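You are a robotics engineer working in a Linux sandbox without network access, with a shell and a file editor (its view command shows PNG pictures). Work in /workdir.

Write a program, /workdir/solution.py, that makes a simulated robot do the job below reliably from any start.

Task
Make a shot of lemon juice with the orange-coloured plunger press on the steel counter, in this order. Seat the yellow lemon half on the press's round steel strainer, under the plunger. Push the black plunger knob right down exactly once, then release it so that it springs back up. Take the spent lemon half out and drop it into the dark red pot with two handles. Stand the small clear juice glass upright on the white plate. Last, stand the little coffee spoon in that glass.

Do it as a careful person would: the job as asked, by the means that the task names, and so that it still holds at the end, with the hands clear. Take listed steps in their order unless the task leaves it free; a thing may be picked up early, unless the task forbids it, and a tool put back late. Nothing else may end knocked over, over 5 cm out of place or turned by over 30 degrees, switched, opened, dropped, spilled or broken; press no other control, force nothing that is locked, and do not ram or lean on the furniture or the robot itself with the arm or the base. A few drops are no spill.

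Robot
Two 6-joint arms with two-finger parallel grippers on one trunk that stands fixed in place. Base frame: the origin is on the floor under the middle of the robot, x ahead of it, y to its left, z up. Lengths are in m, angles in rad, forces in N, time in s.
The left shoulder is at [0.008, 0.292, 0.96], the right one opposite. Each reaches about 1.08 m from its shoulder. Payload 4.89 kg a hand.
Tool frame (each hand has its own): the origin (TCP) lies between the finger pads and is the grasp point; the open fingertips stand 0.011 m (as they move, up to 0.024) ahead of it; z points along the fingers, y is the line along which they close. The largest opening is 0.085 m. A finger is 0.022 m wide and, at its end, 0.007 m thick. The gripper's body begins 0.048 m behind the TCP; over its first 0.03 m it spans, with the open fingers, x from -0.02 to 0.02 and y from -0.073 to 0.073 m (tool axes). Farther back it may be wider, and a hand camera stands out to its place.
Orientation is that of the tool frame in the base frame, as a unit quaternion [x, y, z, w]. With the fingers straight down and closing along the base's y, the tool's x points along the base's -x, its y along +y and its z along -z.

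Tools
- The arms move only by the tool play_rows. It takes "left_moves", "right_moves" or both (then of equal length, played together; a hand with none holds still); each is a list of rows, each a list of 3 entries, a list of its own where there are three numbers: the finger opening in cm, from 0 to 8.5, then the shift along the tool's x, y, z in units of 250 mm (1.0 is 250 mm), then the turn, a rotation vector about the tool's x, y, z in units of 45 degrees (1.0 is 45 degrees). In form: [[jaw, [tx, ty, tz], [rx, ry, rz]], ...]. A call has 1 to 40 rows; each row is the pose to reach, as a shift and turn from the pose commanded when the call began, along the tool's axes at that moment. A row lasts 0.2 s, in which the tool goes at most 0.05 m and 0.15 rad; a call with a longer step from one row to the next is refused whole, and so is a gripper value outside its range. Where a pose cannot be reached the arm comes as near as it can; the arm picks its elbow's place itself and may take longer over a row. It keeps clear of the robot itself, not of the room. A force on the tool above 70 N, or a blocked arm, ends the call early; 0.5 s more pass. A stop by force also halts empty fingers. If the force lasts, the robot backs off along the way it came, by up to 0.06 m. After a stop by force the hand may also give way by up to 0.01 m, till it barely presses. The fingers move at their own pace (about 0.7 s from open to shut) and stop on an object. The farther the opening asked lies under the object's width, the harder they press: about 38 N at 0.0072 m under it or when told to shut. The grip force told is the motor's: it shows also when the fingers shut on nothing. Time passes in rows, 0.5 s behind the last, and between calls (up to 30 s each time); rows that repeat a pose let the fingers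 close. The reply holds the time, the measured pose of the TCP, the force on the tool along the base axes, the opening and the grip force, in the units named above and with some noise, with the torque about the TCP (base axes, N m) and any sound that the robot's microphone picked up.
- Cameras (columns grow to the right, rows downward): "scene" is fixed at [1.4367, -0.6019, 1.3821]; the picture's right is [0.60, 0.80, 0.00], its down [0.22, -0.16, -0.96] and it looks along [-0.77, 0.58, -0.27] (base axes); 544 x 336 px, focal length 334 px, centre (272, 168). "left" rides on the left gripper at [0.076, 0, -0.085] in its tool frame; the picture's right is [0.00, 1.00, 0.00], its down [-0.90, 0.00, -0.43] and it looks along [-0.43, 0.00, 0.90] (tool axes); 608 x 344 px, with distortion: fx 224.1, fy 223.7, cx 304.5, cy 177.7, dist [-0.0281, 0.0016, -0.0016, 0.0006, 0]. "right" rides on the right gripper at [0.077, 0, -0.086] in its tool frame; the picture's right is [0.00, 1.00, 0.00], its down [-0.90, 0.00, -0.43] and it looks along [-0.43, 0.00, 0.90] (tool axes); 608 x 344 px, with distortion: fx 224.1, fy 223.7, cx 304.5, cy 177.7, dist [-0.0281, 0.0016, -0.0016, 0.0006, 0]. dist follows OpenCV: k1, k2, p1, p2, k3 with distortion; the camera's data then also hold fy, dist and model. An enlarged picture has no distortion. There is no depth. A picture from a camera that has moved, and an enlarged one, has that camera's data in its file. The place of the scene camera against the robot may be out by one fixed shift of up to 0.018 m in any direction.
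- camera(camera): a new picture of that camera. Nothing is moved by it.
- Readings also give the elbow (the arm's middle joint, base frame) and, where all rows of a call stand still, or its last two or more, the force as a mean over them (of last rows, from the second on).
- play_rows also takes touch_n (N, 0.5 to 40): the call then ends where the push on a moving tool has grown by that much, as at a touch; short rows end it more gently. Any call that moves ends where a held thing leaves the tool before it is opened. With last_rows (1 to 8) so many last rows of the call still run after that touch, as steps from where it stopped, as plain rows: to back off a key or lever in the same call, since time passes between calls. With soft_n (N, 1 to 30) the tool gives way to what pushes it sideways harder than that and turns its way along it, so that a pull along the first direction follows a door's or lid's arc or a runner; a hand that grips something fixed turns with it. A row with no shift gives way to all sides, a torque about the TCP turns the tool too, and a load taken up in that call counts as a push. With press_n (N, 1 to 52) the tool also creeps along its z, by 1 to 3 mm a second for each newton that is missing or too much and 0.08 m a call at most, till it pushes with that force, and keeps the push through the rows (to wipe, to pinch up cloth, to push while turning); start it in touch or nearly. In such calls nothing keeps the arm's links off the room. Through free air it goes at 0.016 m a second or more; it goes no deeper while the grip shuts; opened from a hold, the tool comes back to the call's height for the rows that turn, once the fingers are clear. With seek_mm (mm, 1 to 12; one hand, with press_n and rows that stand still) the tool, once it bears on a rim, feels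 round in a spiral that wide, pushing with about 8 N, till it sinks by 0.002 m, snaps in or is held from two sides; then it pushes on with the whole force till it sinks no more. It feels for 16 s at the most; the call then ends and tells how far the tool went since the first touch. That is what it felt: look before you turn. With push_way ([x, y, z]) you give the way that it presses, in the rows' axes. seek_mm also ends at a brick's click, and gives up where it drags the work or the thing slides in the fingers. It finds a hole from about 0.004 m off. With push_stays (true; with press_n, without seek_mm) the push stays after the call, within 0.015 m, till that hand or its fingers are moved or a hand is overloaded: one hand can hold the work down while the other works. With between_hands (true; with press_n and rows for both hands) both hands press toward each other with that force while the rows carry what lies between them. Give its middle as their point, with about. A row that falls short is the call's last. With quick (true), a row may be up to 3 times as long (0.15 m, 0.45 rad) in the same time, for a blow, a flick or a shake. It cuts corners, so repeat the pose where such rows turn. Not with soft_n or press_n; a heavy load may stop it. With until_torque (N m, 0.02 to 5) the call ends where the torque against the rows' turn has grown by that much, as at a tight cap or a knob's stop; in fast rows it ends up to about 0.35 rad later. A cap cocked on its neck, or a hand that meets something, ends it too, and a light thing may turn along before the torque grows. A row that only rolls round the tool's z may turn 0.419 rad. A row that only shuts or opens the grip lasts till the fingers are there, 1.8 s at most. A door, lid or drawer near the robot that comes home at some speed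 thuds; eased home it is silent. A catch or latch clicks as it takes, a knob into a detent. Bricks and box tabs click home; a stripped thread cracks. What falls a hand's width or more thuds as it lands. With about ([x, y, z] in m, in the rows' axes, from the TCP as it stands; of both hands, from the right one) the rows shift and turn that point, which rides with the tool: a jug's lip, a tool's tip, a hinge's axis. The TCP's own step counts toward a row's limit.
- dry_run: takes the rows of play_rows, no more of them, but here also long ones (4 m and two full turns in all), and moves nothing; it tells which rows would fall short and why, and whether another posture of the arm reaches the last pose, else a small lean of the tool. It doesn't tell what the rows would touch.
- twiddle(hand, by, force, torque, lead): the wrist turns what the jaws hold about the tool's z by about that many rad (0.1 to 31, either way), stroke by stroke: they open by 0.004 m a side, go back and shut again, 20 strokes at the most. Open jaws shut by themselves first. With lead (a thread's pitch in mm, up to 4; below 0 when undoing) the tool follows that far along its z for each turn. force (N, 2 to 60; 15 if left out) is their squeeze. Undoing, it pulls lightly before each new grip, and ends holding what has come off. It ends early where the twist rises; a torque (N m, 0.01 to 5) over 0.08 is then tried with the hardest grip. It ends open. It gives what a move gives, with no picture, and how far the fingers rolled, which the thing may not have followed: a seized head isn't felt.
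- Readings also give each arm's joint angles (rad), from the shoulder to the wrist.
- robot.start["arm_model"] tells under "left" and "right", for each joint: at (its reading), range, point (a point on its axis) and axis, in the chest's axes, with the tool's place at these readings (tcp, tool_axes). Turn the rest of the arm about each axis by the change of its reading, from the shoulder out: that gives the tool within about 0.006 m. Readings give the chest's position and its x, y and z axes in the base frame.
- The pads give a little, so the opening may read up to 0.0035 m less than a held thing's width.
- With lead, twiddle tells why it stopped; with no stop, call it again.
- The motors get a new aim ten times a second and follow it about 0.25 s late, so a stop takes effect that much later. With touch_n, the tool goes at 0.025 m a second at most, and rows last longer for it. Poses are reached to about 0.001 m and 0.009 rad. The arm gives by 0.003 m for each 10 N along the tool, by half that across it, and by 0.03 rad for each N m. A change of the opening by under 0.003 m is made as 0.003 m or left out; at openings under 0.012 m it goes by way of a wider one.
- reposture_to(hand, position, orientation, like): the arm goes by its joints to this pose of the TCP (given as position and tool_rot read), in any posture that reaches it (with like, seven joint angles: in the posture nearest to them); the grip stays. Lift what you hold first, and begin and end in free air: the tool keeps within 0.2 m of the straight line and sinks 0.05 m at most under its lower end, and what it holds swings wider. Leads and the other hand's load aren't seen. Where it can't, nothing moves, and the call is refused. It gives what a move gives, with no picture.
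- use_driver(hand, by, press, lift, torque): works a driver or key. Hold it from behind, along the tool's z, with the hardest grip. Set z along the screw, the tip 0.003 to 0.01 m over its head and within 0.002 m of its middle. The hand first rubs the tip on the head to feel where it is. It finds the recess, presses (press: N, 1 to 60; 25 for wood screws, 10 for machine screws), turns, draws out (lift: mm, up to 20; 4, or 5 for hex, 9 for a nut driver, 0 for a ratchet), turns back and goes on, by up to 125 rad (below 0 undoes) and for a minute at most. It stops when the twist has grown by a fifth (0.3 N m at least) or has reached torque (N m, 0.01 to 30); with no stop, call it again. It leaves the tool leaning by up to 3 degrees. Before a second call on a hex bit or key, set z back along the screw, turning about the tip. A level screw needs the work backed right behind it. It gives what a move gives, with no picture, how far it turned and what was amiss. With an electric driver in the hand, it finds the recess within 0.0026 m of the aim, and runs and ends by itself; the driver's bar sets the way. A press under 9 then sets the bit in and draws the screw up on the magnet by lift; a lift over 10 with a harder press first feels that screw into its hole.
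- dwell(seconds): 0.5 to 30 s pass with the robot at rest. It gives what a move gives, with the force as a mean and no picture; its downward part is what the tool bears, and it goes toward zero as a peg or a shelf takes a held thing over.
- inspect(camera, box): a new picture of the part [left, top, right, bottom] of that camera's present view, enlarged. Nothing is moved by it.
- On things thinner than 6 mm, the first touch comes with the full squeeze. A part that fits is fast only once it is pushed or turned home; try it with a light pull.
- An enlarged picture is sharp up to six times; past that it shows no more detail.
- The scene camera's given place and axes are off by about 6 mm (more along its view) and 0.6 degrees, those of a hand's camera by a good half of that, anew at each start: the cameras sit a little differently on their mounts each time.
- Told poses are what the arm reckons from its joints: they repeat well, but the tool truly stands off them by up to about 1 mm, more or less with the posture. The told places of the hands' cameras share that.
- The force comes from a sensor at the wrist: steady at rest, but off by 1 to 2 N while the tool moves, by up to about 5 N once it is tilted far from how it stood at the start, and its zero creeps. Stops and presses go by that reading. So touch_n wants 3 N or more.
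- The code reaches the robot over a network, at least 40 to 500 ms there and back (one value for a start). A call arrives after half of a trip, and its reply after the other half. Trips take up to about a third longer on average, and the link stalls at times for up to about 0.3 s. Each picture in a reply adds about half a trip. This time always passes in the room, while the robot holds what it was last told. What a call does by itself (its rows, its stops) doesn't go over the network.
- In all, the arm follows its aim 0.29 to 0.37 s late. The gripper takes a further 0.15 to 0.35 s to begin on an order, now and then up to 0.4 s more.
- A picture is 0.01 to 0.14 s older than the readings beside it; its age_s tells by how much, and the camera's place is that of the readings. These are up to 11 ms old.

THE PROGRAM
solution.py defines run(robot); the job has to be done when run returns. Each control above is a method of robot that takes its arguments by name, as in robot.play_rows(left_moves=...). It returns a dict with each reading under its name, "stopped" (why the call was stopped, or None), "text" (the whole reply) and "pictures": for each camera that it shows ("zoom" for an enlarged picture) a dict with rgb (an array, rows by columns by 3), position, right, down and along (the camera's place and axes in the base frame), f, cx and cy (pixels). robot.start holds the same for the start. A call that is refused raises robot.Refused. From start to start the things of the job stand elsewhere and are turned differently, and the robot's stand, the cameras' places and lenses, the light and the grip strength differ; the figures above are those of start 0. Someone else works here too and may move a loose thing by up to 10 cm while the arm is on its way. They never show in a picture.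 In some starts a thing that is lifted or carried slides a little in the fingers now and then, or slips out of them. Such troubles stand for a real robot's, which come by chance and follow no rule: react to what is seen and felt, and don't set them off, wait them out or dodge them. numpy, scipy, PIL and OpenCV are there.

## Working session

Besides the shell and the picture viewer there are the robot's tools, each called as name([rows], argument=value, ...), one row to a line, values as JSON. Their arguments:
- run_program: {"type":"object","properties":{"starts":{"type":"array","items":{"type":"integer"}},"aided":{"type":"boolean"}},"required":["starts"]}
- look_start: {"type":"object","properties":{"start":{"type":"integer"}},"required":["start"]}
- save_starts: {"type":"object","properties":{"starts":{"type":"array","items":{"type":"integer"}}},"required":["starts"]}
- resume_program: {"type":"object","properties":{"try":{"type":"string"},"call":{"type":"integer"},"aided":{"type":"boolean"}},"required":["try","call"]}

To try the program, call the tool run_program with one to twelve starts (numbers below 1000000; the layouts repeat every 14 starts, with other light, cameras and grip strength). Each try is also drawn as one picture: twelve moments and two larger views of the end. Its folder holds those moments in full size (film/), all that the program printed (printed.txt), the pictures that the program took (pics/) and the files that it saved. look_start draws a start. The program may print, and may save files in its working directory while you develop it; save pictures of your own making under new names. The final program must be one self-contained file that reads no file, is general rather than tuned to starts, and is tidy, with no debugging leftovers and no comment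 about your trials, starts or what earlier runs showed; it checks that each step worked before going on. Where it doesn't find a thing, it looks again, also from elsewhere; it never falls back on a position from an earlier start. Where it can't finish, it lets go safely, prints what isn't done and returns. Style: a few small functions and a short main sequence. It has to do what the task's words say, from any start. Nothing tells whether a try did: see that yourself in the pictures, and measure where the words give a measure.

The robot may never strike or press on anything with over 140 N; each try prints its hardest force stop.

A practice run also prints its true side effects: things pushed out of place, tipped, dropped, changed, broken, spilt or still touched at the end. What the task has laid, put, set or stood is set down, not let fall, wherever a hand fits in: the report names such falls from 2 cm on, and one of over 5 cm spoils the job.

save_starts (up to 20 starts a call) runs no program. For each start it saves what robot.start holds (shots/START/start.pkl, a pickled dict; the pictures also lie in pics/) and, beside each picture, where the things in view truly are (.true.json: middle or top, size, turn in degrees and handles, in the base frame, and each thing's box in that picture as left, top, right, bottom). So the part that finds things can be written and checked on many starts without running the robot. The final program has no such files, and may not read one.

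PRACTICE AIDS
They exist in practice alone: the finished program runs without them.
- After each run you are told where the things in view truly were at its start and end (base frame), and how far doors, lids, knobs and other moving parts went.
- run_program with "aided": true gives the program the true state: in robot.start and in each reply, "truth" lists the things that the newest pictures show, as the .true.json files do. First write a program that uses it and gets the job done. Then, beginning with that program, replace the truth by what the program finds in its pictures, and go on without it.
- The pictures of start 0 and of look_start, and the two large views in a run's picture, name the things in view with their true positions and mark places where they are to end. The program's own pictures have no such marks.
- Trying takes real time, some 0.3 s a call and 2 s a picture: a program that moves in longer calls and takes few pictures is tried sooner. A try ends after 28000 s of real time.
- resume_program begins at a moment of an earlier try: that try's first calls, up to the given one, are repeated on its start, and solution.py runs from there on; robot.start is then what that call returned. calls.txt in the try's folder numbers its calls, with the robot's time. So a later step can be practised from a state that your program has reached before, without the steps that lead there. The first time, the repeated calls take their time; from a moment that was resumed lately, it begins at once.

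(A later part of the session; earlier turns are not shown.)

```bash
cd /workdir && ls && ls dev && cat build.sh check.sh && wc -l dev/p*.py
```

```text
__pycache__
build.sh
check.sh
dev
meas.py
mont.py
pics
pk.py
runs
shots
solution.py
start0
summ.py
aided.py
base.py
collect.py
crop.py
ds.py
e1.py
e2.py
e3.py
ev.py
exp_lemon.py
exp_lemon2.py
exp_lemon3.py
fake.py
fake_spoon.py
feas.py
gl1.py
gl2.py
gl3.py
gl4.py
gl5.py
ju.py
kin.py
lem.py
lem2.py
motion.py
old
p1_motion.py
p2_aided.py
p2_see.py
p3_steps.py
p4_dev.py
plans_test.py
show.py
sp1.py
sp10.py
sp11.py
sp12.py
sp13.py
sp2.py
sp3.py
sp4.py
sp5.py
sp6.py
sp7.py
sp8.py
sp9.py
st1.py
stats.py
t_cal.py
x1.py
#!/bin/bash
# build.sh final | dev | hybrid
cd /workdir
cat dev/p1_motion.py dev/p2_see.py dev/p3_steps.py > solution.py
[ "$1" != final ] && cat dev/p4_dev.py >> solution.py
[ "$1" = hybrid ] && echo "HYBRID = True" >> solution.py
python -m py_compile solution.py && wc -l solution.py
#!/bin/bash
cd /workdir
(python dev/fake.py 0 1 2 3 4 5 6 > /tmp/f1 2>&1 & python dev/fake.py 7 8 9 10 11 12 13 > /tmp/f2 2>&1; wait)
cat /tmp/f1 /tmp/f2 | grep -E "Not done|: |Error|!!!" | cut -c1-300
echo "clean: $(cat /tmp/f1 /tmp/f2 | grep -c -v -E 'Not done|: |Error|!!!') of 14"
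  305 dev/p1_motion.py
   64 dev/p2_aided.py
  245 dev/p2_see.py
  475 dev/p3_steps.py
  106 dev/p4_dev.py
   21 dev/plans_test.py
 1216 total
```

```bash
cd /workdir && cat dev/p1_motion.py
```

```text
"""Make a shot of lemon juice with the plunger press and serve it on the plate with a spoon."""
from contextlib import suppress
from itertools import product, takewhile

import cv2
import numpy as np
from scipy import ndimage
from scipy.spatial.transform import Rotation as Rot

UP = np.array([0.0, 0.0, 1.0])
AHEAD = np.array([1.0, 0.0, 0.0])
DEG = np.pi / 180

# Heights and sizes of the things, in metres.
COUNTER, FRONT_EDGE = 0.88, 0.245                                          # the edge from the press's middle
BASE_TOP, BASE_R, POST = COUNTER + 0.012, 0.087, 0.0965 * AHEAD
GRATE, STRAINER_R = COUNTER + 0.154, 0.058
KNOB_TOP, STROKE = COUNTER + 0.415, 0.077                                  # the stroke that presses the lemon flat
PLATE_FLOOR, PLATE_RIM, PLATE_R = COUNTER + 0.009, COUNTER + 0.028, 0.107
POT_RIM, POT_R = COUNTER + 0.12, 0.1
LEMON_R, LEMON_H, SPENT_LEMON_H = 0.029, 0.027, 0.018
GLASS_FOOT_R, GLASS_R, GLASS_TAPER, GLASS_FLOOR = 0.027, 0.033, 0.06, 0.011
SPOON_END, SPOON_TIP = -0.0995, 0.0195                                    # from the middle of the bowl
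SPOON_SHAPE = np.array([[-99.5, -95.5, -36, -21, -18, -12, -3, 10, 19.5],  # places along the spoon
                        [2, 5.5, 2.2, 2.2, 5.5, 10.5, 12.7, 9.5, 1],       # half the width
                        [2, 2, 10, 6, 6.5, 7, 8, 9, 10]]) / 1000           # height as it lies

# The right arm; the left one is its mirror image.
SHOULDER = np.array([0.06, -0.42, 0.96])
UPPER_ARM, FOREARM, WRIST_OFFSET, WRIST_LINK, HAND = 0.425, 0.392, 0.134, 0.1, 0.242
JOINT_LOW = np.array([-2.9, -1.6, 0.25, -1.1, 0.3, -3.02])
JOINT_HIGH = np.array([2.9, 1.9, 2.7, 4.7, 2.47, 3.02])
OPEN = 0.085
EYE = np.array([0.077, 0, -0.0866])
EYE_AXES = np.array([[0, 1, 0], [-0.9025, 0, -0.4307], [-0.4307, 0, 0.9025]])
FRAME, FOCAL, FINGERS_BOX = np.array([608, 344]), 224, [124, 140, 484, 344]
AZIMUTHS = np.arange(-70, 71, 10) * DEG


class Trouble(Exception):
    """A step did not work."""


# ---------------------------------------------------------------- geometry

def heading(angle):
    return np.stack([np.cos(angle), np.sin(angle), 0 * angle], axis=-1)


def bearing(vector):
    return np.arctan2(vector[1], vector[0])


def at(point, z):
    return np.array([point[0], point[1], z])


def apart(a, b):
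    return np.hypot(a[0] - b[0], a[1] - b[1])


def grid(*ranges):
    return np.array(list(product(*[np.linspace(*r) for r in ranges])))


def aim(azimuth, pitch, camera=1):
    """Tool axes for fingers that close level; the camera is above them (1) or below (-1)."""
    z = heading(azimuth) * np.cos(pitch) - UP * np.sin(pitch)
    x = camera * (heading(azimuth) * np.sin(pitch) + UP * np.cos(pitch))
    return np.column_stack([x, np.cross(z, x), z])


def moved(pose, by):
    return pose[0] + by, pose[1]


def route(poses, step, turn):
    """Closely spaced poses along the straight ways between the given ones, without the first."""
    way = []
    for (p0, R0), (p1, R1) in zip(poses, poses[1:]):
        spin = Rot.from_matrix(R0.T @ R1).as_rotvec()
        n = int(np.ceil(max(1, np.linalg.norm(p1 - p0) / step, np.linalg.norm(spin) / turn)))
        way += [(p0 + (p1 - p0) * t, R0 @ Rot.from_rotvec(spin * t).as_matrix()) for t in np.arange(1, n + 1) / n]
    return way


def tip_reach(opening):
    """How far the fingertips stand ahead of the TCP."""
    return 0.011 + 0.013 * np.sqrt(max(0.0, 1 - (opening / OPEN) ** 2))


# ---------------------------------------------------------------- one arm

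class Arm:
    """An arm and its camera. Its wrist hangs under the hand or, flipped, stands over it."""

    def __init__(self, robot, side):
        self.robot, self.side, self.jaw = robot, side, OPEN
        self.mirror = np.array([1, 1 if side == 'right' else -1, 1])
        self.eye_shift, self.eye_turn, self.eye_trust = np.zeros(3), np.eye(3), 0.0
        self.carried = []
        self.read(robot.start)

    def read(self, reply):
        self.p = np.array(reply[self.side + '_position'])
        self.R = Rot.from_quat(reply[self.side + '_tool_rot']).as_matrix()
        self.q = np.delete(reply[self.side + '_joint angles'], 2)
        self.flipped = bool(self.q[4] < 0)
        self.force = np.array(reply[self.side + '_contact_force'])
        self.width, self.squeeze = reply[self.side + '_gripper_width'], reply[self.side + '_grasp_force']
        return reply

    def forward(self, q):
        """The tool's place and axes, and points along the forearm and wrist."""
        out, inward = heading(q[0]), heading(q[0] + np.pi / 2)
        elbow = SHOULDER + UPPER_ARM * (np.sin(q[1]) * out + np.cos(q[1]) * UP)
        end = elbow + FOREARM * (np.sin(q[1] + q[2]) * out + np.cos(q[1] + q[2]) * UP)
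        slope = q[3] - q[1] - q[2]
        link = np.cos(slope) * out + np.sin(slope) * UP
        z = np.sin(q[4]) * np.cross(inward, link) + np.cos(q[4]) * inward
        x = -link * np.cos(q[5]) - np.cross(z, link) * np.sin(q[5])
        wrist = end + WRIST_OFFSET * inward
        bones = np.vstack([np.linspace(elbow, end, 8), np.linspace(end - 0.02 * inward, wrist, 4),
                           np.linspace(wrist - 0.025 * link, wrist + WRIST_LINK * link, 4)]) * self.mirror
        x, z = x * self.mirror, z * self.mirror
        return bones[-1] + HAND * z, np.column_stack([x, np.cross(z, x), z]), bones

    def inverse(self, pose, flipped):
        """Joint angles for a pose with the elbow up, or None."""
        x, z = pose[1][:, 0] * self.mirror, pose[1][:, 2] * self.mirror
        centre = pose[0] * self.mirror - HAND * z - SHOULDER
        swing = bearing(centre) - np.arcsin(min(1, WRIST_OFFSET / np.hypot(*centre[:2])))
        out = heading(swing)
        slope = np.arctan2(z @ out, -z[2]) - np.pi * flipped
        link = np.cos(slope) * out + np.sin(slope) * UP
        far, high = (centre - WRIST_LINK * link) @ out, centre[2] - WRIST_LINK * link[2]
        stretch = (far ** 2 + high ** 2 - UPPER_ARM ** 2 - FOREARM ** 2) / (2 * UPPER_ARM * FOREARM)
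        bend = np.arccos(np.clip(stretch, -1, 1))
        lean = np.arctan2(far, high) - np.arctan2(FOREARM * np.sin(bend), UPPER_ARM + FOREARM * np.cos(bend))
        q = np.array([swing, lean, bend, slope + lean + bend, np.arccos(z @ heading(swing + np.pi / 2)),
                      np.arctan2(-x @ np.cross(z, link), -x @ link)])
        return q * [1, 1, 1, 1, 1 - 2 * flipped, 1] if np.all((q > JOINT_LOW) & (q < JOINT_HIGH)) else None

    def swing(self, *stations):
        """Poses along the way by the joints through the given joint angles."""
        signs = np.array([1, 1, 1, 1, 1 - 2 * self.flipped, 1])
        poses, stations = [(self.p, self.R)], [signs * np.clip(signs * self.q, JOINT_LOW + 0.01, JOINT_HIGH - 0.01), *stations]
        for a, b in zip(stations, stations[1:]):
            n = int(np.ceil(max(1, np.linalg.norm((b - a)[:3]) / 0.04, np.linalg.norm(b - a) / 0.11)))
            poses += [self.forward(q)[:2] for q in np.linspace(a, b, n + 1)[1:]]
        return route(poses, 0.048, 0.145)

    def rows(self, poses, **options):
        moves = [[float(100 * self.jaw), (self.R.T @ (p - self.p) / 0.25).tolist(),
                  (Rot.from_matrix(self.R.T @ R).as_rotvec() / (45 * DEG)).tolist()] for p, R in poses]
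        reply = self.read(self.robot.play_rows(**{self.side + '_moves': moves}, **options))
        reached = np.argmin([np.linalg.norm(p - self.p) for p, _ in poses])
        self.carried = self.carried + poses[:reached + 1] if self.holds() else []
        return reply

    def play(self, poses, **options):
        """Run through closely spaced poses; tells whether a touch ended the move."""
        for first in range(0, len(poses), 22):
            reply = self.rows(poses[first:first + 22], **options)
            if reply['stopped'] and 'as much as was asked' in reply['stopped']:
                return True
            if reply['stopped']:
                raise Trouble(reply['stopped'].split(';')[0])
            if 'out of reach' in reply['text'] and np.linalg.norm(self.p - poses[first:first + 22][-1][0]) > 0.008:
                raise Trouble('a pose is out of reach')
        return False

    def go(self, *poses, step=0.035, **options):
        return self.play(route([(self.p, self.R), *poses], step, 0.13), **options)

    def shift(self, by, **options):
        return self.go((self.p + by, self.R), **options)

    def creep(self, *poses, slack=0.0, step=0.005):
        """Go slowly where nothing should be met, or only within slack of the end."""
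        if self.go(*poses, step=step, touch_n=6) and np.linalg.norm(self.p - poses[-1][0]) > slack:
            raise Trouble('something is in the way')

    def back_away(self):
        """Draw the hand back along its fingers, as far as the arm can follow."""
        way = route([(self.p, self.R), (self.p + 0.01 * UP - 0.1 * self.R[:, 2], self.R)], 0.005, 1)
        self.play(list(takewhile(lambda pose: self.inverse(pose, self.flipped) is not None, way)), touch_n=10)

    def grip(self, jaw):
        self.jaw = jaw
        self.rows([(self.p, self.R)] * 4)

    def holds(self, narrowest=0.002):
        return self.squeeze > 4 and self.width > narrowest

    def prepare(self, jaw):
        """Set the opening for the next move, unless something is held."""
        self.jaw = self.jaw if self.holds() else jaw

    def rest(self, flipped, azimuth=None):
        """The parking pose in front of the counter, with the camera on it."""
        if flipped:
            return np.array([0.5, -0.35, 1.3]) * self.mirror, aim(15 * DEG * self.mirror[1], 20 * DEG)
        return np.array([0.47, -0.4, 1.3]) * self.mirror, aim(azimuth or 20 * DEG * self.mirror[1], 56 * DEG, -1)

    def is_parked(self):
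        return np.linalg.norm(self.p - self.rest(self.flipped)[0]) < 0.01

    def flip(self):
        """Change the wrist's posture between the two parking poses."""
        self.go(self.rest(self.flipped))
        p, R = self.rest(not self.flipped)
        self.read(self.robot.reposture_to(hand=self.side, position=p.tolist(), orientation=Rot.from_matrix(R).as_quat().tolist(),
                                          like=np.insert(self.inverse((p, R), not self.flipped), 2, 0).tolist()))

    def zoom(self, box):
        return self.robot.inspect(camera=self.side, box=np.ravel(box).astype(int).tolist())['pictures']['zoom']

    def picture(self, spot, reach=0.13):
        """A picture of what stands round the spot, enlarged if that is far away; a parked hand first turns toward it."""
        toward = np.clip(bearing(spot[:3] - self.p), -50 * DEG, 50 * DEG)
        if self.is_parked() and not self.flipped and abs(toward - bearing(self.R[:, 2])) > 10 * DEG:
            self.go(self.rest(False, toward))
        *across, depth = EYE_AXES @ (self.R.T @ (spot[:3] + 0.04 * UP - self.p) - EYE)
        half = FRAME * np.clip(FOCAL * 1.3 * max(reach, 0.13) / max(depth, 0.01) / FRAME[1], 0.1, 0.5)
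        middle = np.clip(FRAME / 2 + FOCAL * np.array(across) / max(depth, 0.01), half, FRAME - half)
        return Picture(self.zoom([middle - half, middle + half]), self.eye_turn @ (EYE + self.eye_shift), EYE_AXES @ self.eye_turn.T)

    def calibrate(self):
        """Learn from the open fingers where the camera sits; the clearest picture counts."""
        if self.width > OPEN - 0.001:
            trust, shift = camera_shift(Picture(self.zoom(FINGERS_BOX), EYE, EYE_AXES))
            if trust > self.eye_trust:
                self.eye_trust, self.eye_shift = trust, shift

    def align(self, seen, known):
        """Learn how the camera is turned from a far place that it saw beside where that is known to be."""
        turn, _ = Rot.align_vectors(self.R.T @ (known - self.p), self.R.T @ (seen - self.p))
        self.eye_turn = turn.as_matrix() @ self.eye_turn


# ---------------------------------------------------------------- keeping clear

def hand_outline(opening):
    """Points on the fingers, the gripper's body, its connector box and the camera, in the tool frame."""
    tip, half = tip_reach(opening), opening / 2
    finger = np.vstack([grid((-0.011, 0.011, 2), (half, half + 0.008, 2), (tip, tip - 0.038, 4)),
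                        grid((-0.015, 0.015, 2), (half, half + 0.032, 3), (tip - 0.05, tip - 0.05, 1))])
    body = grid((-0.02, 0.02, 2), (-0.073, 0.073, 9), (-0.048, -0.095, 4))
    barrel = [0.0385 * heading(a) + z * UP for a in np.arange(16) * np.pi / 8 for z in (-0.106, -0.13, -0.16, -0.2)]
    box = grid((-0.055, -0.037, 2), (-0.018, 0.018, 2), (-0.084, -0.122, 3))
    camera = [(x, y, z) for y in (-0.015, 0, 0.015) for x, z in (
        (0.1, -0.108), (0.076, -0.119), (0.066, -0.097), (0.079, -0.091), (0.092, -0.085), (0.05, -0.111))]
    return np.vstack([finger, finger * [1, -1, 1], body, barrel, box, camera])


WHOLE_HAND = hand_outline(OPEN)
WITHOUT_FINGERS = WHOLE_HAND[WHOLE_HAND[:, 2] < -0.045]


def distance(points, places):
    """How far each point is from the counter and from what stands on or over it."""
    x, y, z = (points - COUNTER * UP).T
    if 'press' not in places:
        return z

    def radius(centre):
        return np.hypot(x - centre[0], y - centre[1])

    def corner(a, b):
        return np.hypot(np.maximum(a, 0), np.maximum(b, 0)) + np.minimum(np.maximum(a, b), 0)

    def cylinder(centre, r, bottom, top):
        return corner(radius(centre) - r, np.maximum(z - top, bottom - z))

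    press = places['press']
    counter = corner(press[0] - FRONT_EDGE - x, z - 0.035 * (y < press[1] - 0.56))
    shelf = corner(press[0] - 0.02 - x, np.maximum(0.53 - z, press[1] + 0.18 - y))
    pumps = corner(press[0] + 0.17 - x, np.maximum(z - 0.3, y - press[1] + 0.15))
    funnel = np.maximum(cylinder(press, STRAINER_R, 0.118, 0.16), 0.574 * (radius(press) - 0.007) - 0.819 * (z - 0.118))
    cup = np.maximum(cylinder(press, 0.043, 0.245, 0.272), 0.7 * (radius(press) - 0.043 + z - 0.252))
    gaps = [counter, shelf, pumps, funnel, cup, cylinder(press, BASE_R, -1, 0.017), cylinder(press + POST, 0.015, -1, 0.305),
            cylinder(press, 0.02, 0.27, 0.305), cylinder(press, 0.008, 0.27, 0.4), cylinder(press, 0.03, 0.395, 0.415)]
    if 'pot' in places:
        gaps += [corner(np.abs(radius(places['pot']) - POT_R + 0.003) - 0.003, z - 0.12),
                 corner(np.abs(radius(places['pot']) - 0.122) - 0.023, np.abs(z - 0.083) - 0.013)]
    for name, r, top in (('plate', 0.11, 0.028), ('lemon', LEMON_R, 0.036), ('glass', GLASS_R, 0.112)):
        if name in places:
            gaps.append(cylinder(places[name], r, -1, top))
    return np.min(gaps, axis=0)


def risk(arm, flipped, poses, places, outline):
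    """Grows as the hand or the arm comes near things along the poses; endless where the arm cannot follow them."""
    angles = [arm.inverse(pose, flipped) for pose in poses]
    if any(q is None for q in angles) or np.abs(np.diff(angles, axis=0)).max(initial=0) > 2:
        return np.inf
    hand = distance(np.vstack([p + outline @ R.T for p, R in poses]), places).reshape(len(poses), -1).min(axis=1)
    links = distance(np.vstack([arm.forward(q)[2] for q in angles]), places).reshape(len(poses), -1).min(axis=1) - 0.055
    return np.inf if min(hand.min(), links.min()) < -0.005 else np.sum(np.exp(-hand / 0.007) + np.exp(-links / 0.012))


def drawn_in(q):
    """The same heading and hand, with the arm folded back from the counter."""
    return np.array([q[0], -0.15, 1.95, max(JOINT_LOW[3], q[3] - q[1] - q[2] + 1.8), q[4], q[5]])
```

```bash
cd /workdir && cat dev/p2_see.py
```

```text
# ---------------------------------------------------------------- pictures

AROUND = heading(np.arange(48) * np.pi / 24)


class Picture:
    """A white-balanced picture from a hand's camera, whose mount in the tool frame is given."""

    def __init__(self, data, eye, eye_axes):
        self.R = np.column_stack([data['right'], data['down'], data['along']]) @ EYE_AXES
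        self.p = data['position'] - self.R @ EYE
        self.eye, self.axes = self.p + self.R @ eye, eye_axes @ self.R.T
        self.f, self.centre = data['f'], complex(data['cx'] - 0.5, data['cy'] - 0.5)
        rgb = data['rgb'].astype(np.float32)
        low, high = rgb.min(axis=2), rgb.max(axis=2)
        grey = np.median(rgb[(low > 0.55 * high) & (high < 235)], axis=0)
        self.light = np.log(rgb.mean(axis=2) + 10)
        self.rgb = cv2.GaussianBlur(rgb * grey.mean() / grey, (0, 0), 0.8)
        self.hue, self.saturation, _ = cv2.split(cv2.cvtColor(self.rgb, cv2.COLOR_RGB2HSV))

    def pixels(self, points):
        """Where points appear, as column + i row."""
        right, down, depth = np.moveaxis((points - self.eye) @ self.axes.T, -1, 0)
        return self.centre + self.f * (right + 1j * down) / np.maximum(depth, 0.01)

    def pixel_size(self, point):
        return np.linalg.norm(point - self.eye) / self.f

    def sample(self, image, points):
        pixels = self.pixels(points)
        return ndimage.map_coordinates(image, [pixels.imag, pixels.real], order=1, cval=np.nan)

    def tint(self, hue, spread):
        off = (self.hue - hue + 180) % 360 - 180
        return np.exp(-(off / spread) ** 4) * ramp(self.saturation, 0.22, 0.5)

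    def outline(self, profile, places, margin):
        """Points just inside and just outside the outline of a round thing (radii and heights) at each place."""
        r, z = np.array(profile).T
        away = (places - self.eye)[:, None]
        ring = np.argmax(((away * AROUND).sum(axis=2, keepdims=True) + r) / (-away[..., 2:] - z), axis=2)
        return [places[:, None] + (r[ring, None] + out) * AROUND + z[ring, None] * UP for out in (-margin, margin)]

    def along_lines(self, edges, lines):
        """How well the edges follow each piece of the given lines, from -1 to 1."""
        unturn = np.exp(-2j * np.angle(np.diff(self.pixels(lines), axis=-1)))
        return np.nan_to_num(-np.real(self.sample(edges, (lines[..., 1:, :] + lines[..., :-1, :]) / 2) * unturn))


def ramp(values, low, high):
    return np.nan_to_num(np.clip((values - low) / (high - low), 0, 1))


def edge_map(image, blur, contrast):
    """Twice the direction of the slope at each pixel, as a complex number that nears size 1 at a clear edge."""
    slope = blur * (ndimage.gaussian_filter(image, blur, order=(0, 1)) + 1j * ndimage.gaussian_filter(image, blur, order=(1, 0)))
    faint = contrast + 2 * np.percentile(np.abs(slope), 30)
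    return ndimage.gaussian_filter(slope ** 2, blur) / (ndimage.gaussian_filter(np.abs(slope) ** 2, blur) + faint ** 2)


def camera_shift(picture):
    """How clearly the edges of the open fingers show, and how far they put the camera from its told place."""
    pad = np.array([[(11, 50, 8), (11, 50, -25)], [(11, 44, 8), (11, 44, -25)], [(8, 43, 10.5), (-6, 43, 10.5)],
                    [(-11, 43, 5), (-11, 43, -25)], [(11, 45, 10.5), (11, 49, 10.5)], [(11, 45, -27), (11, 49, -27)]]) / 1000
    lines = np.linspace(*np.vstack([pad, pad * [1, -1, 1]]).swapaxes(0, 1), 6, axis=1)
    shift = np.zeros(3)
    for step, count in ((0.0015, 9), (0.0005, 6), (0.00015, 4)):
        edges = edge_map(picture.light, max(0.8, 0.6 * step / picture.pixel_size(picture.p)), 0.1)
        shifts = shift + grid(*[(-step * count, step * count, 2 * count + 1)] * 3)
        seen = picture.p + (lines - shifts[:, None, None]) @ picture.R.T
        scores = np.maximum(picture.along_lines(edges, seen), 0).mean(axis=(1, 2))
        shift = shifts[np.argmax(scores)]
    return scores.max(), shift


# ---------------------------------------------------------------- finding things
# A finder searches round a spot and gives a score, over 1 for a good match, and the place of the thing's foot.

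def ground(points, places):
    """The points, brought down on the counter, the plate or the press's base."""
    z = np.full(points.shape[:-1], COUNTER)
    for name, radii, heights in (('plate', (0.07, PLATE_R), (PLATE_FLOOR, PLATE_RIM)), ('press', (0, BASE_R), (BASE_TOP, BASE_TOP))):
        if name in places:
            z = np.maximum(z, np.interp(np.linalg.norm((points - places[name])[..., :2], axis=-1), radii, heights, right=0))
    return np.concatenate([points[..., :2], z[..., None]], axis=-1)


def scan(rate, spot, reach, first_step, places=None):
    """The best rated place within reach of a spot, at its height or else on the ground, in ever finer steps."""
    for step in (first_step, 0.002, 0.0007):
        span = (-reach, reach, int(2 * reach / step) + 1)
        spots = spot + grid(span, span, (0, 0, 1))
        spots = spots if places is None else ground(spots, places)
        scores = rate(spots, step)
        spot, reach = spots[np.argmax(scores)], 2 * step
    return scores.max(), spot


def round_thing(picture, image, profile, compare, least_margin=0.002):
    """Rates places by comparing the image just inside and outside a round thing's outline."""
    def rate(spots, step):
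        margin = max(least_margin, step, 2.5 * picture.pixel_size(spots.mean(axis=0)))
        return compare(*[picture.sample(image, points) for points in picture.outline(profile, spots, margin)]).mean(axis=1)
    return rate


def stands_out(inside, outside):
    return ramp(inside - outside, 0, 1)


def find_press(picture, spot, reach, places):
    orange = picture.tint(27, 12)
    score, base = scan(round_thing(picture, orange, [(BASE_R, -0.006), (BASE_R - 0.005, 0)], stands_out), at(spot, BASE_TOP), reach, 0.006)
    post = np.nan_to_num(picture.sample(picture.tint(24, 14), np.linspace(base + POST, base + POST + 0.09 * UP)))
    return score * (0.5 + 0.5 * post.mean()) / 0.36, base


def find_plate(picture, spot, reach, places):
    def brighter(inside, outside):
        return ramp(inside - outside, 0, 0.35) * ramp(inside, 4.5, 5.0)

    white = picture.light - 2 * np.maximum(picture.saturation - 0.2, 0)
    score, place = scan(round_thing(picture, white, [(PLATE_R, PLATE_RIM - COUNTER)], brighter, 0.005), at(spot, COUNTER), reach, 0.006)
    return score / 0.5, place


def find_pot(picture, spot, reach, places):
    def bluer(inside, outside):
        return ramp(inside - outside, 0, 0.12) * ramp(inside, 0, 0.05)

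    red, _, blue = cv2.split(picture.rgb)
    rate = round_thing(picture, (blue - red) / (blue + red + 20), [(POT_R - 0.005, POT_RIM - COUNTER)], bluer, 0.007)
    score, place = scan(rate, at(spot, COUNTER), reach, 0.006)
    return score / 0.4, place


def find_lemon(picture, spot, reach, places):
    finds = []
    for height in (LEMON_H, SPENT_LEMON_H):
        dome = [(LEMON_R * np.cos(a), height * np.sin(a)) for a in np.linspace(0, 1.4, 8)]
        rate = round_thing(picture, picture.tint(52, 15), dome, stands_out)
        finds.append(scan(rate, spot, reach, 0.005, places))
        if apart(spot, places['press']) < reach + STRAINER_R:
            finds.append(scan(rate, at(places['press'], GRATE), 0.03, 0.005))
    score, place = max(finds, key=lambda find: find[0])
    return score / 0.35, place


def find_glass(picture, spot, reach, places):
    """The clear glass shows only as thin lines along its sides and foot, so far from the spot it has to show more clearly."""
    edges = edge_map(picture.light, max(0.9, 0.0006 / picture.pixel_size(spot)), 0.002)
    heights = np.linspace(0.004, 0.09, 16)[:, None]

    def rate(spots, step):
        toward = (picture.eye - spots).T
        flank = np.arccos(np.minimum(1, (GLASS_FOOT_R + GLASS_TAPER * toward[2]) / np.hypot(*toward[:2])))
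        flanks = heading(bearing(toward)[:, None] + flank[:, None] * [-1, 1])[:, :, None]
        front = heading(bearing(toward)[:, None] + flank[:, None] * np.linspace(-1, 1, 13))

        def sides(out):
            return picture.along_lines(edges, spots[:, None, None] + flanks * (GLASS_FOOT_R + GLASS_TAPER * heights + out) + heights * UP)

        def foot(out, up):
            return picture.along_lines(edges, spots[:, None] + front * (GLASS_FOOT_R + out) + up * UP).mean(axis=1)

        walls = ((sides(0) + sides(-0.0025)) / 2 - 0.8 * np.maximum(sides(0.004), 0)).mean(axis=2)
        unfit = (flank < 50 * DEG) | (spots[:, 0] < places['press'][0] - FRONT_EDGE) | (apart(spots.T, places['press'] + POST) < 0.055)
        doubt = 0.2 * ramp(apart(spots.T, spot), 0.05, 0.07) + unfit
        return (walls.min(axis=1) + walls.mean(axis=1)) / 2 + 0.2 * (foot(-0.001, 0.001) + foot(-0.004, 0.005) - foot(0.005, 0)) - doubt

    score, place = scan(rate, spot, reach, 0.002, places)
    return score / 0.3, place


def spoon_sides(poses, out=0.0, ends=(SPOON_END, SPOON_TIP)):
    """The two sides of a lying spoon, or lines so far outside them, for each place of its bowl and heading."""
    along = np.linspace(*ends, 31)
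    width, height = [np.interp(along, SPOON_SHAPE[0], values) for values in SPOON_SHAPE[1:]]
    flat = (along + [[1j], [-1j]] * (width + out)) * np.exp(1j * poses[:, 3, None, None])
    return poses[:, None, None, :3] + np.stack([flat.real, flat.imag, height + 0 * flat.real], axis=-1)


def find_spoon(picture, spot, reach, places):
    """The bowl glitters, the outline shows faintly, and the steel is calm and alike all round. The place ends with the heading."""
    edges, bold = [edge_map(picture.light, max(0.8, 0.0007 / picture.pixel_size(spot)), contrast) for contrast in (0.01, 0.05)]
    busy = np.abs(bold)

    def values(image, points):
        return np.nan_to_num(picture.sample(image, points))

    def rings(image, centres, *radii):
        return values(image, centres[:, None, :3] + 0.007 * UP + np.vstack([r * AROUND[::2] for r in radii]))

    def glitter(centres):
        inner, light = [rings(image, centres, 0.003, 0.006, 0.009) for image in (bold, picture.light)]
        return np.abs(inner).mean(axis=1) - np.abs(inner.mean(axis=1)) + 0.8 * ramp(light.max(axis=1), 5, 5.5)

    def rate(poses):
        handle, _, rim = [part.mean(axis=2) for part in np.split(picture.along_lines(edges, spoon_sides(poses)), [12, 20], axis=2)]
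        beside, behind = spoon_sides(poses, 0.008), spoon_sides(poses, 0, (SPOON_END - 0.03, SPOON_END - 0.008))
        unlike = ramp(np.abs(np.diff(values(picture.light, beside), axis=1)), 0.1, 0.6)
        clutter = 0.8 * values(busy, beside) + 0.5 * values(busy, behind) + 0.6 * unlike
        return rim.min(axis=1) + 0.5 * handle.mean(axis=1) + 0.7 * glitter(poses) - clutter.mean(axis=(1, 2))

    def match(bowl):
        pose = np.r_[bowl, 0]
        for far, steps, turn, turns, kept in ((0.016, 11, np.pi, 91, 400), (0.003, 7, 0.07, 9, 40), (0.0009, 7, 0.012, 5, 1)):
            poses = pose + grid((-far, far, steps), (-far, far, steps), (0, 0, 1), (-turn, turn, turns))
            fits = picture.along_lines(edges, spoon_sides(poses)).mean(axis=(1, 2))
            best = np.argsort(fits)[-kept:]
            pose = poses[best[np.argmax(fits[best] + rate(poses[best]))]]
        return rate(pose[None])[0], pose

    span = (-reach, reach, int(reach / 0.002))
    spots = ground(spot + grid(span, span, (0, 0, 1)), places)
    alone = (0.4 * glitter(spots) + 0.6 * rings(busy, spots, 0.005, 0.01).mean(axis=1) - rings(busy, spots, 0.032).mean(axis=1)
             - 2 * np.maximum(rings(picture.saturation, spots, 0.01).mean(axis=1) - 0.15, 0))
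    finds = []
    for _ in range(10):
        score, pose = match(spots[alone.argmax()])
        finds.append(((score + 0.7 * alone.max()) / 1.45, pose))
        alone[np.linalg.norm(spots - spots[alone.argmax()], axis=1) < 0.025] = -1
    return max(finds, key=lambda find: find[0])


FINDERS = dict(press=find_press, plate=find_plate, pot=find_pot, lemon=find_lemon, glass=find_glass, spoon=find_spoon)


def has_juice(picture, glass):
    """Juice is a yellower disc than the base round the glass."""
    hue = (picture.hue + 180) % 360
    inside, beside = [picture.sample(hue, glass + r * AROUND + z * UP) for r, z in ((0.012, 0.016), (0.045, 0))]
    return np.nanmedian(inside) - np.nanmedian(beside) > 2


def handle_shows(picture, glass):
    """How clearly a line, from 0 to 1, runs up between the glass's sides."""
    edges = edge_map(picture.light, max(0.9, 0.001 / picture.pixel_size(glass)), 0.03)
    across = heading(bearing(glass - picture.eye) + np.pi / 2)
    low, high = grid((-0.015, 0.015, 31), (-0.04, 0.04, 61)).T[..., None]
    lines = np.linspace(glass + low * across + 0.035 * UP, glass + high * across + 0.1 * UP, 16, axis=1)
    inside = np.abs((lines[:, 1:] - glass) @ across) < 0.021
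    return np.max((picture.along_lines(edges, lines) * inside).sum(axis=1) / np.maximum(inside.sum(axis=1), 10))
```

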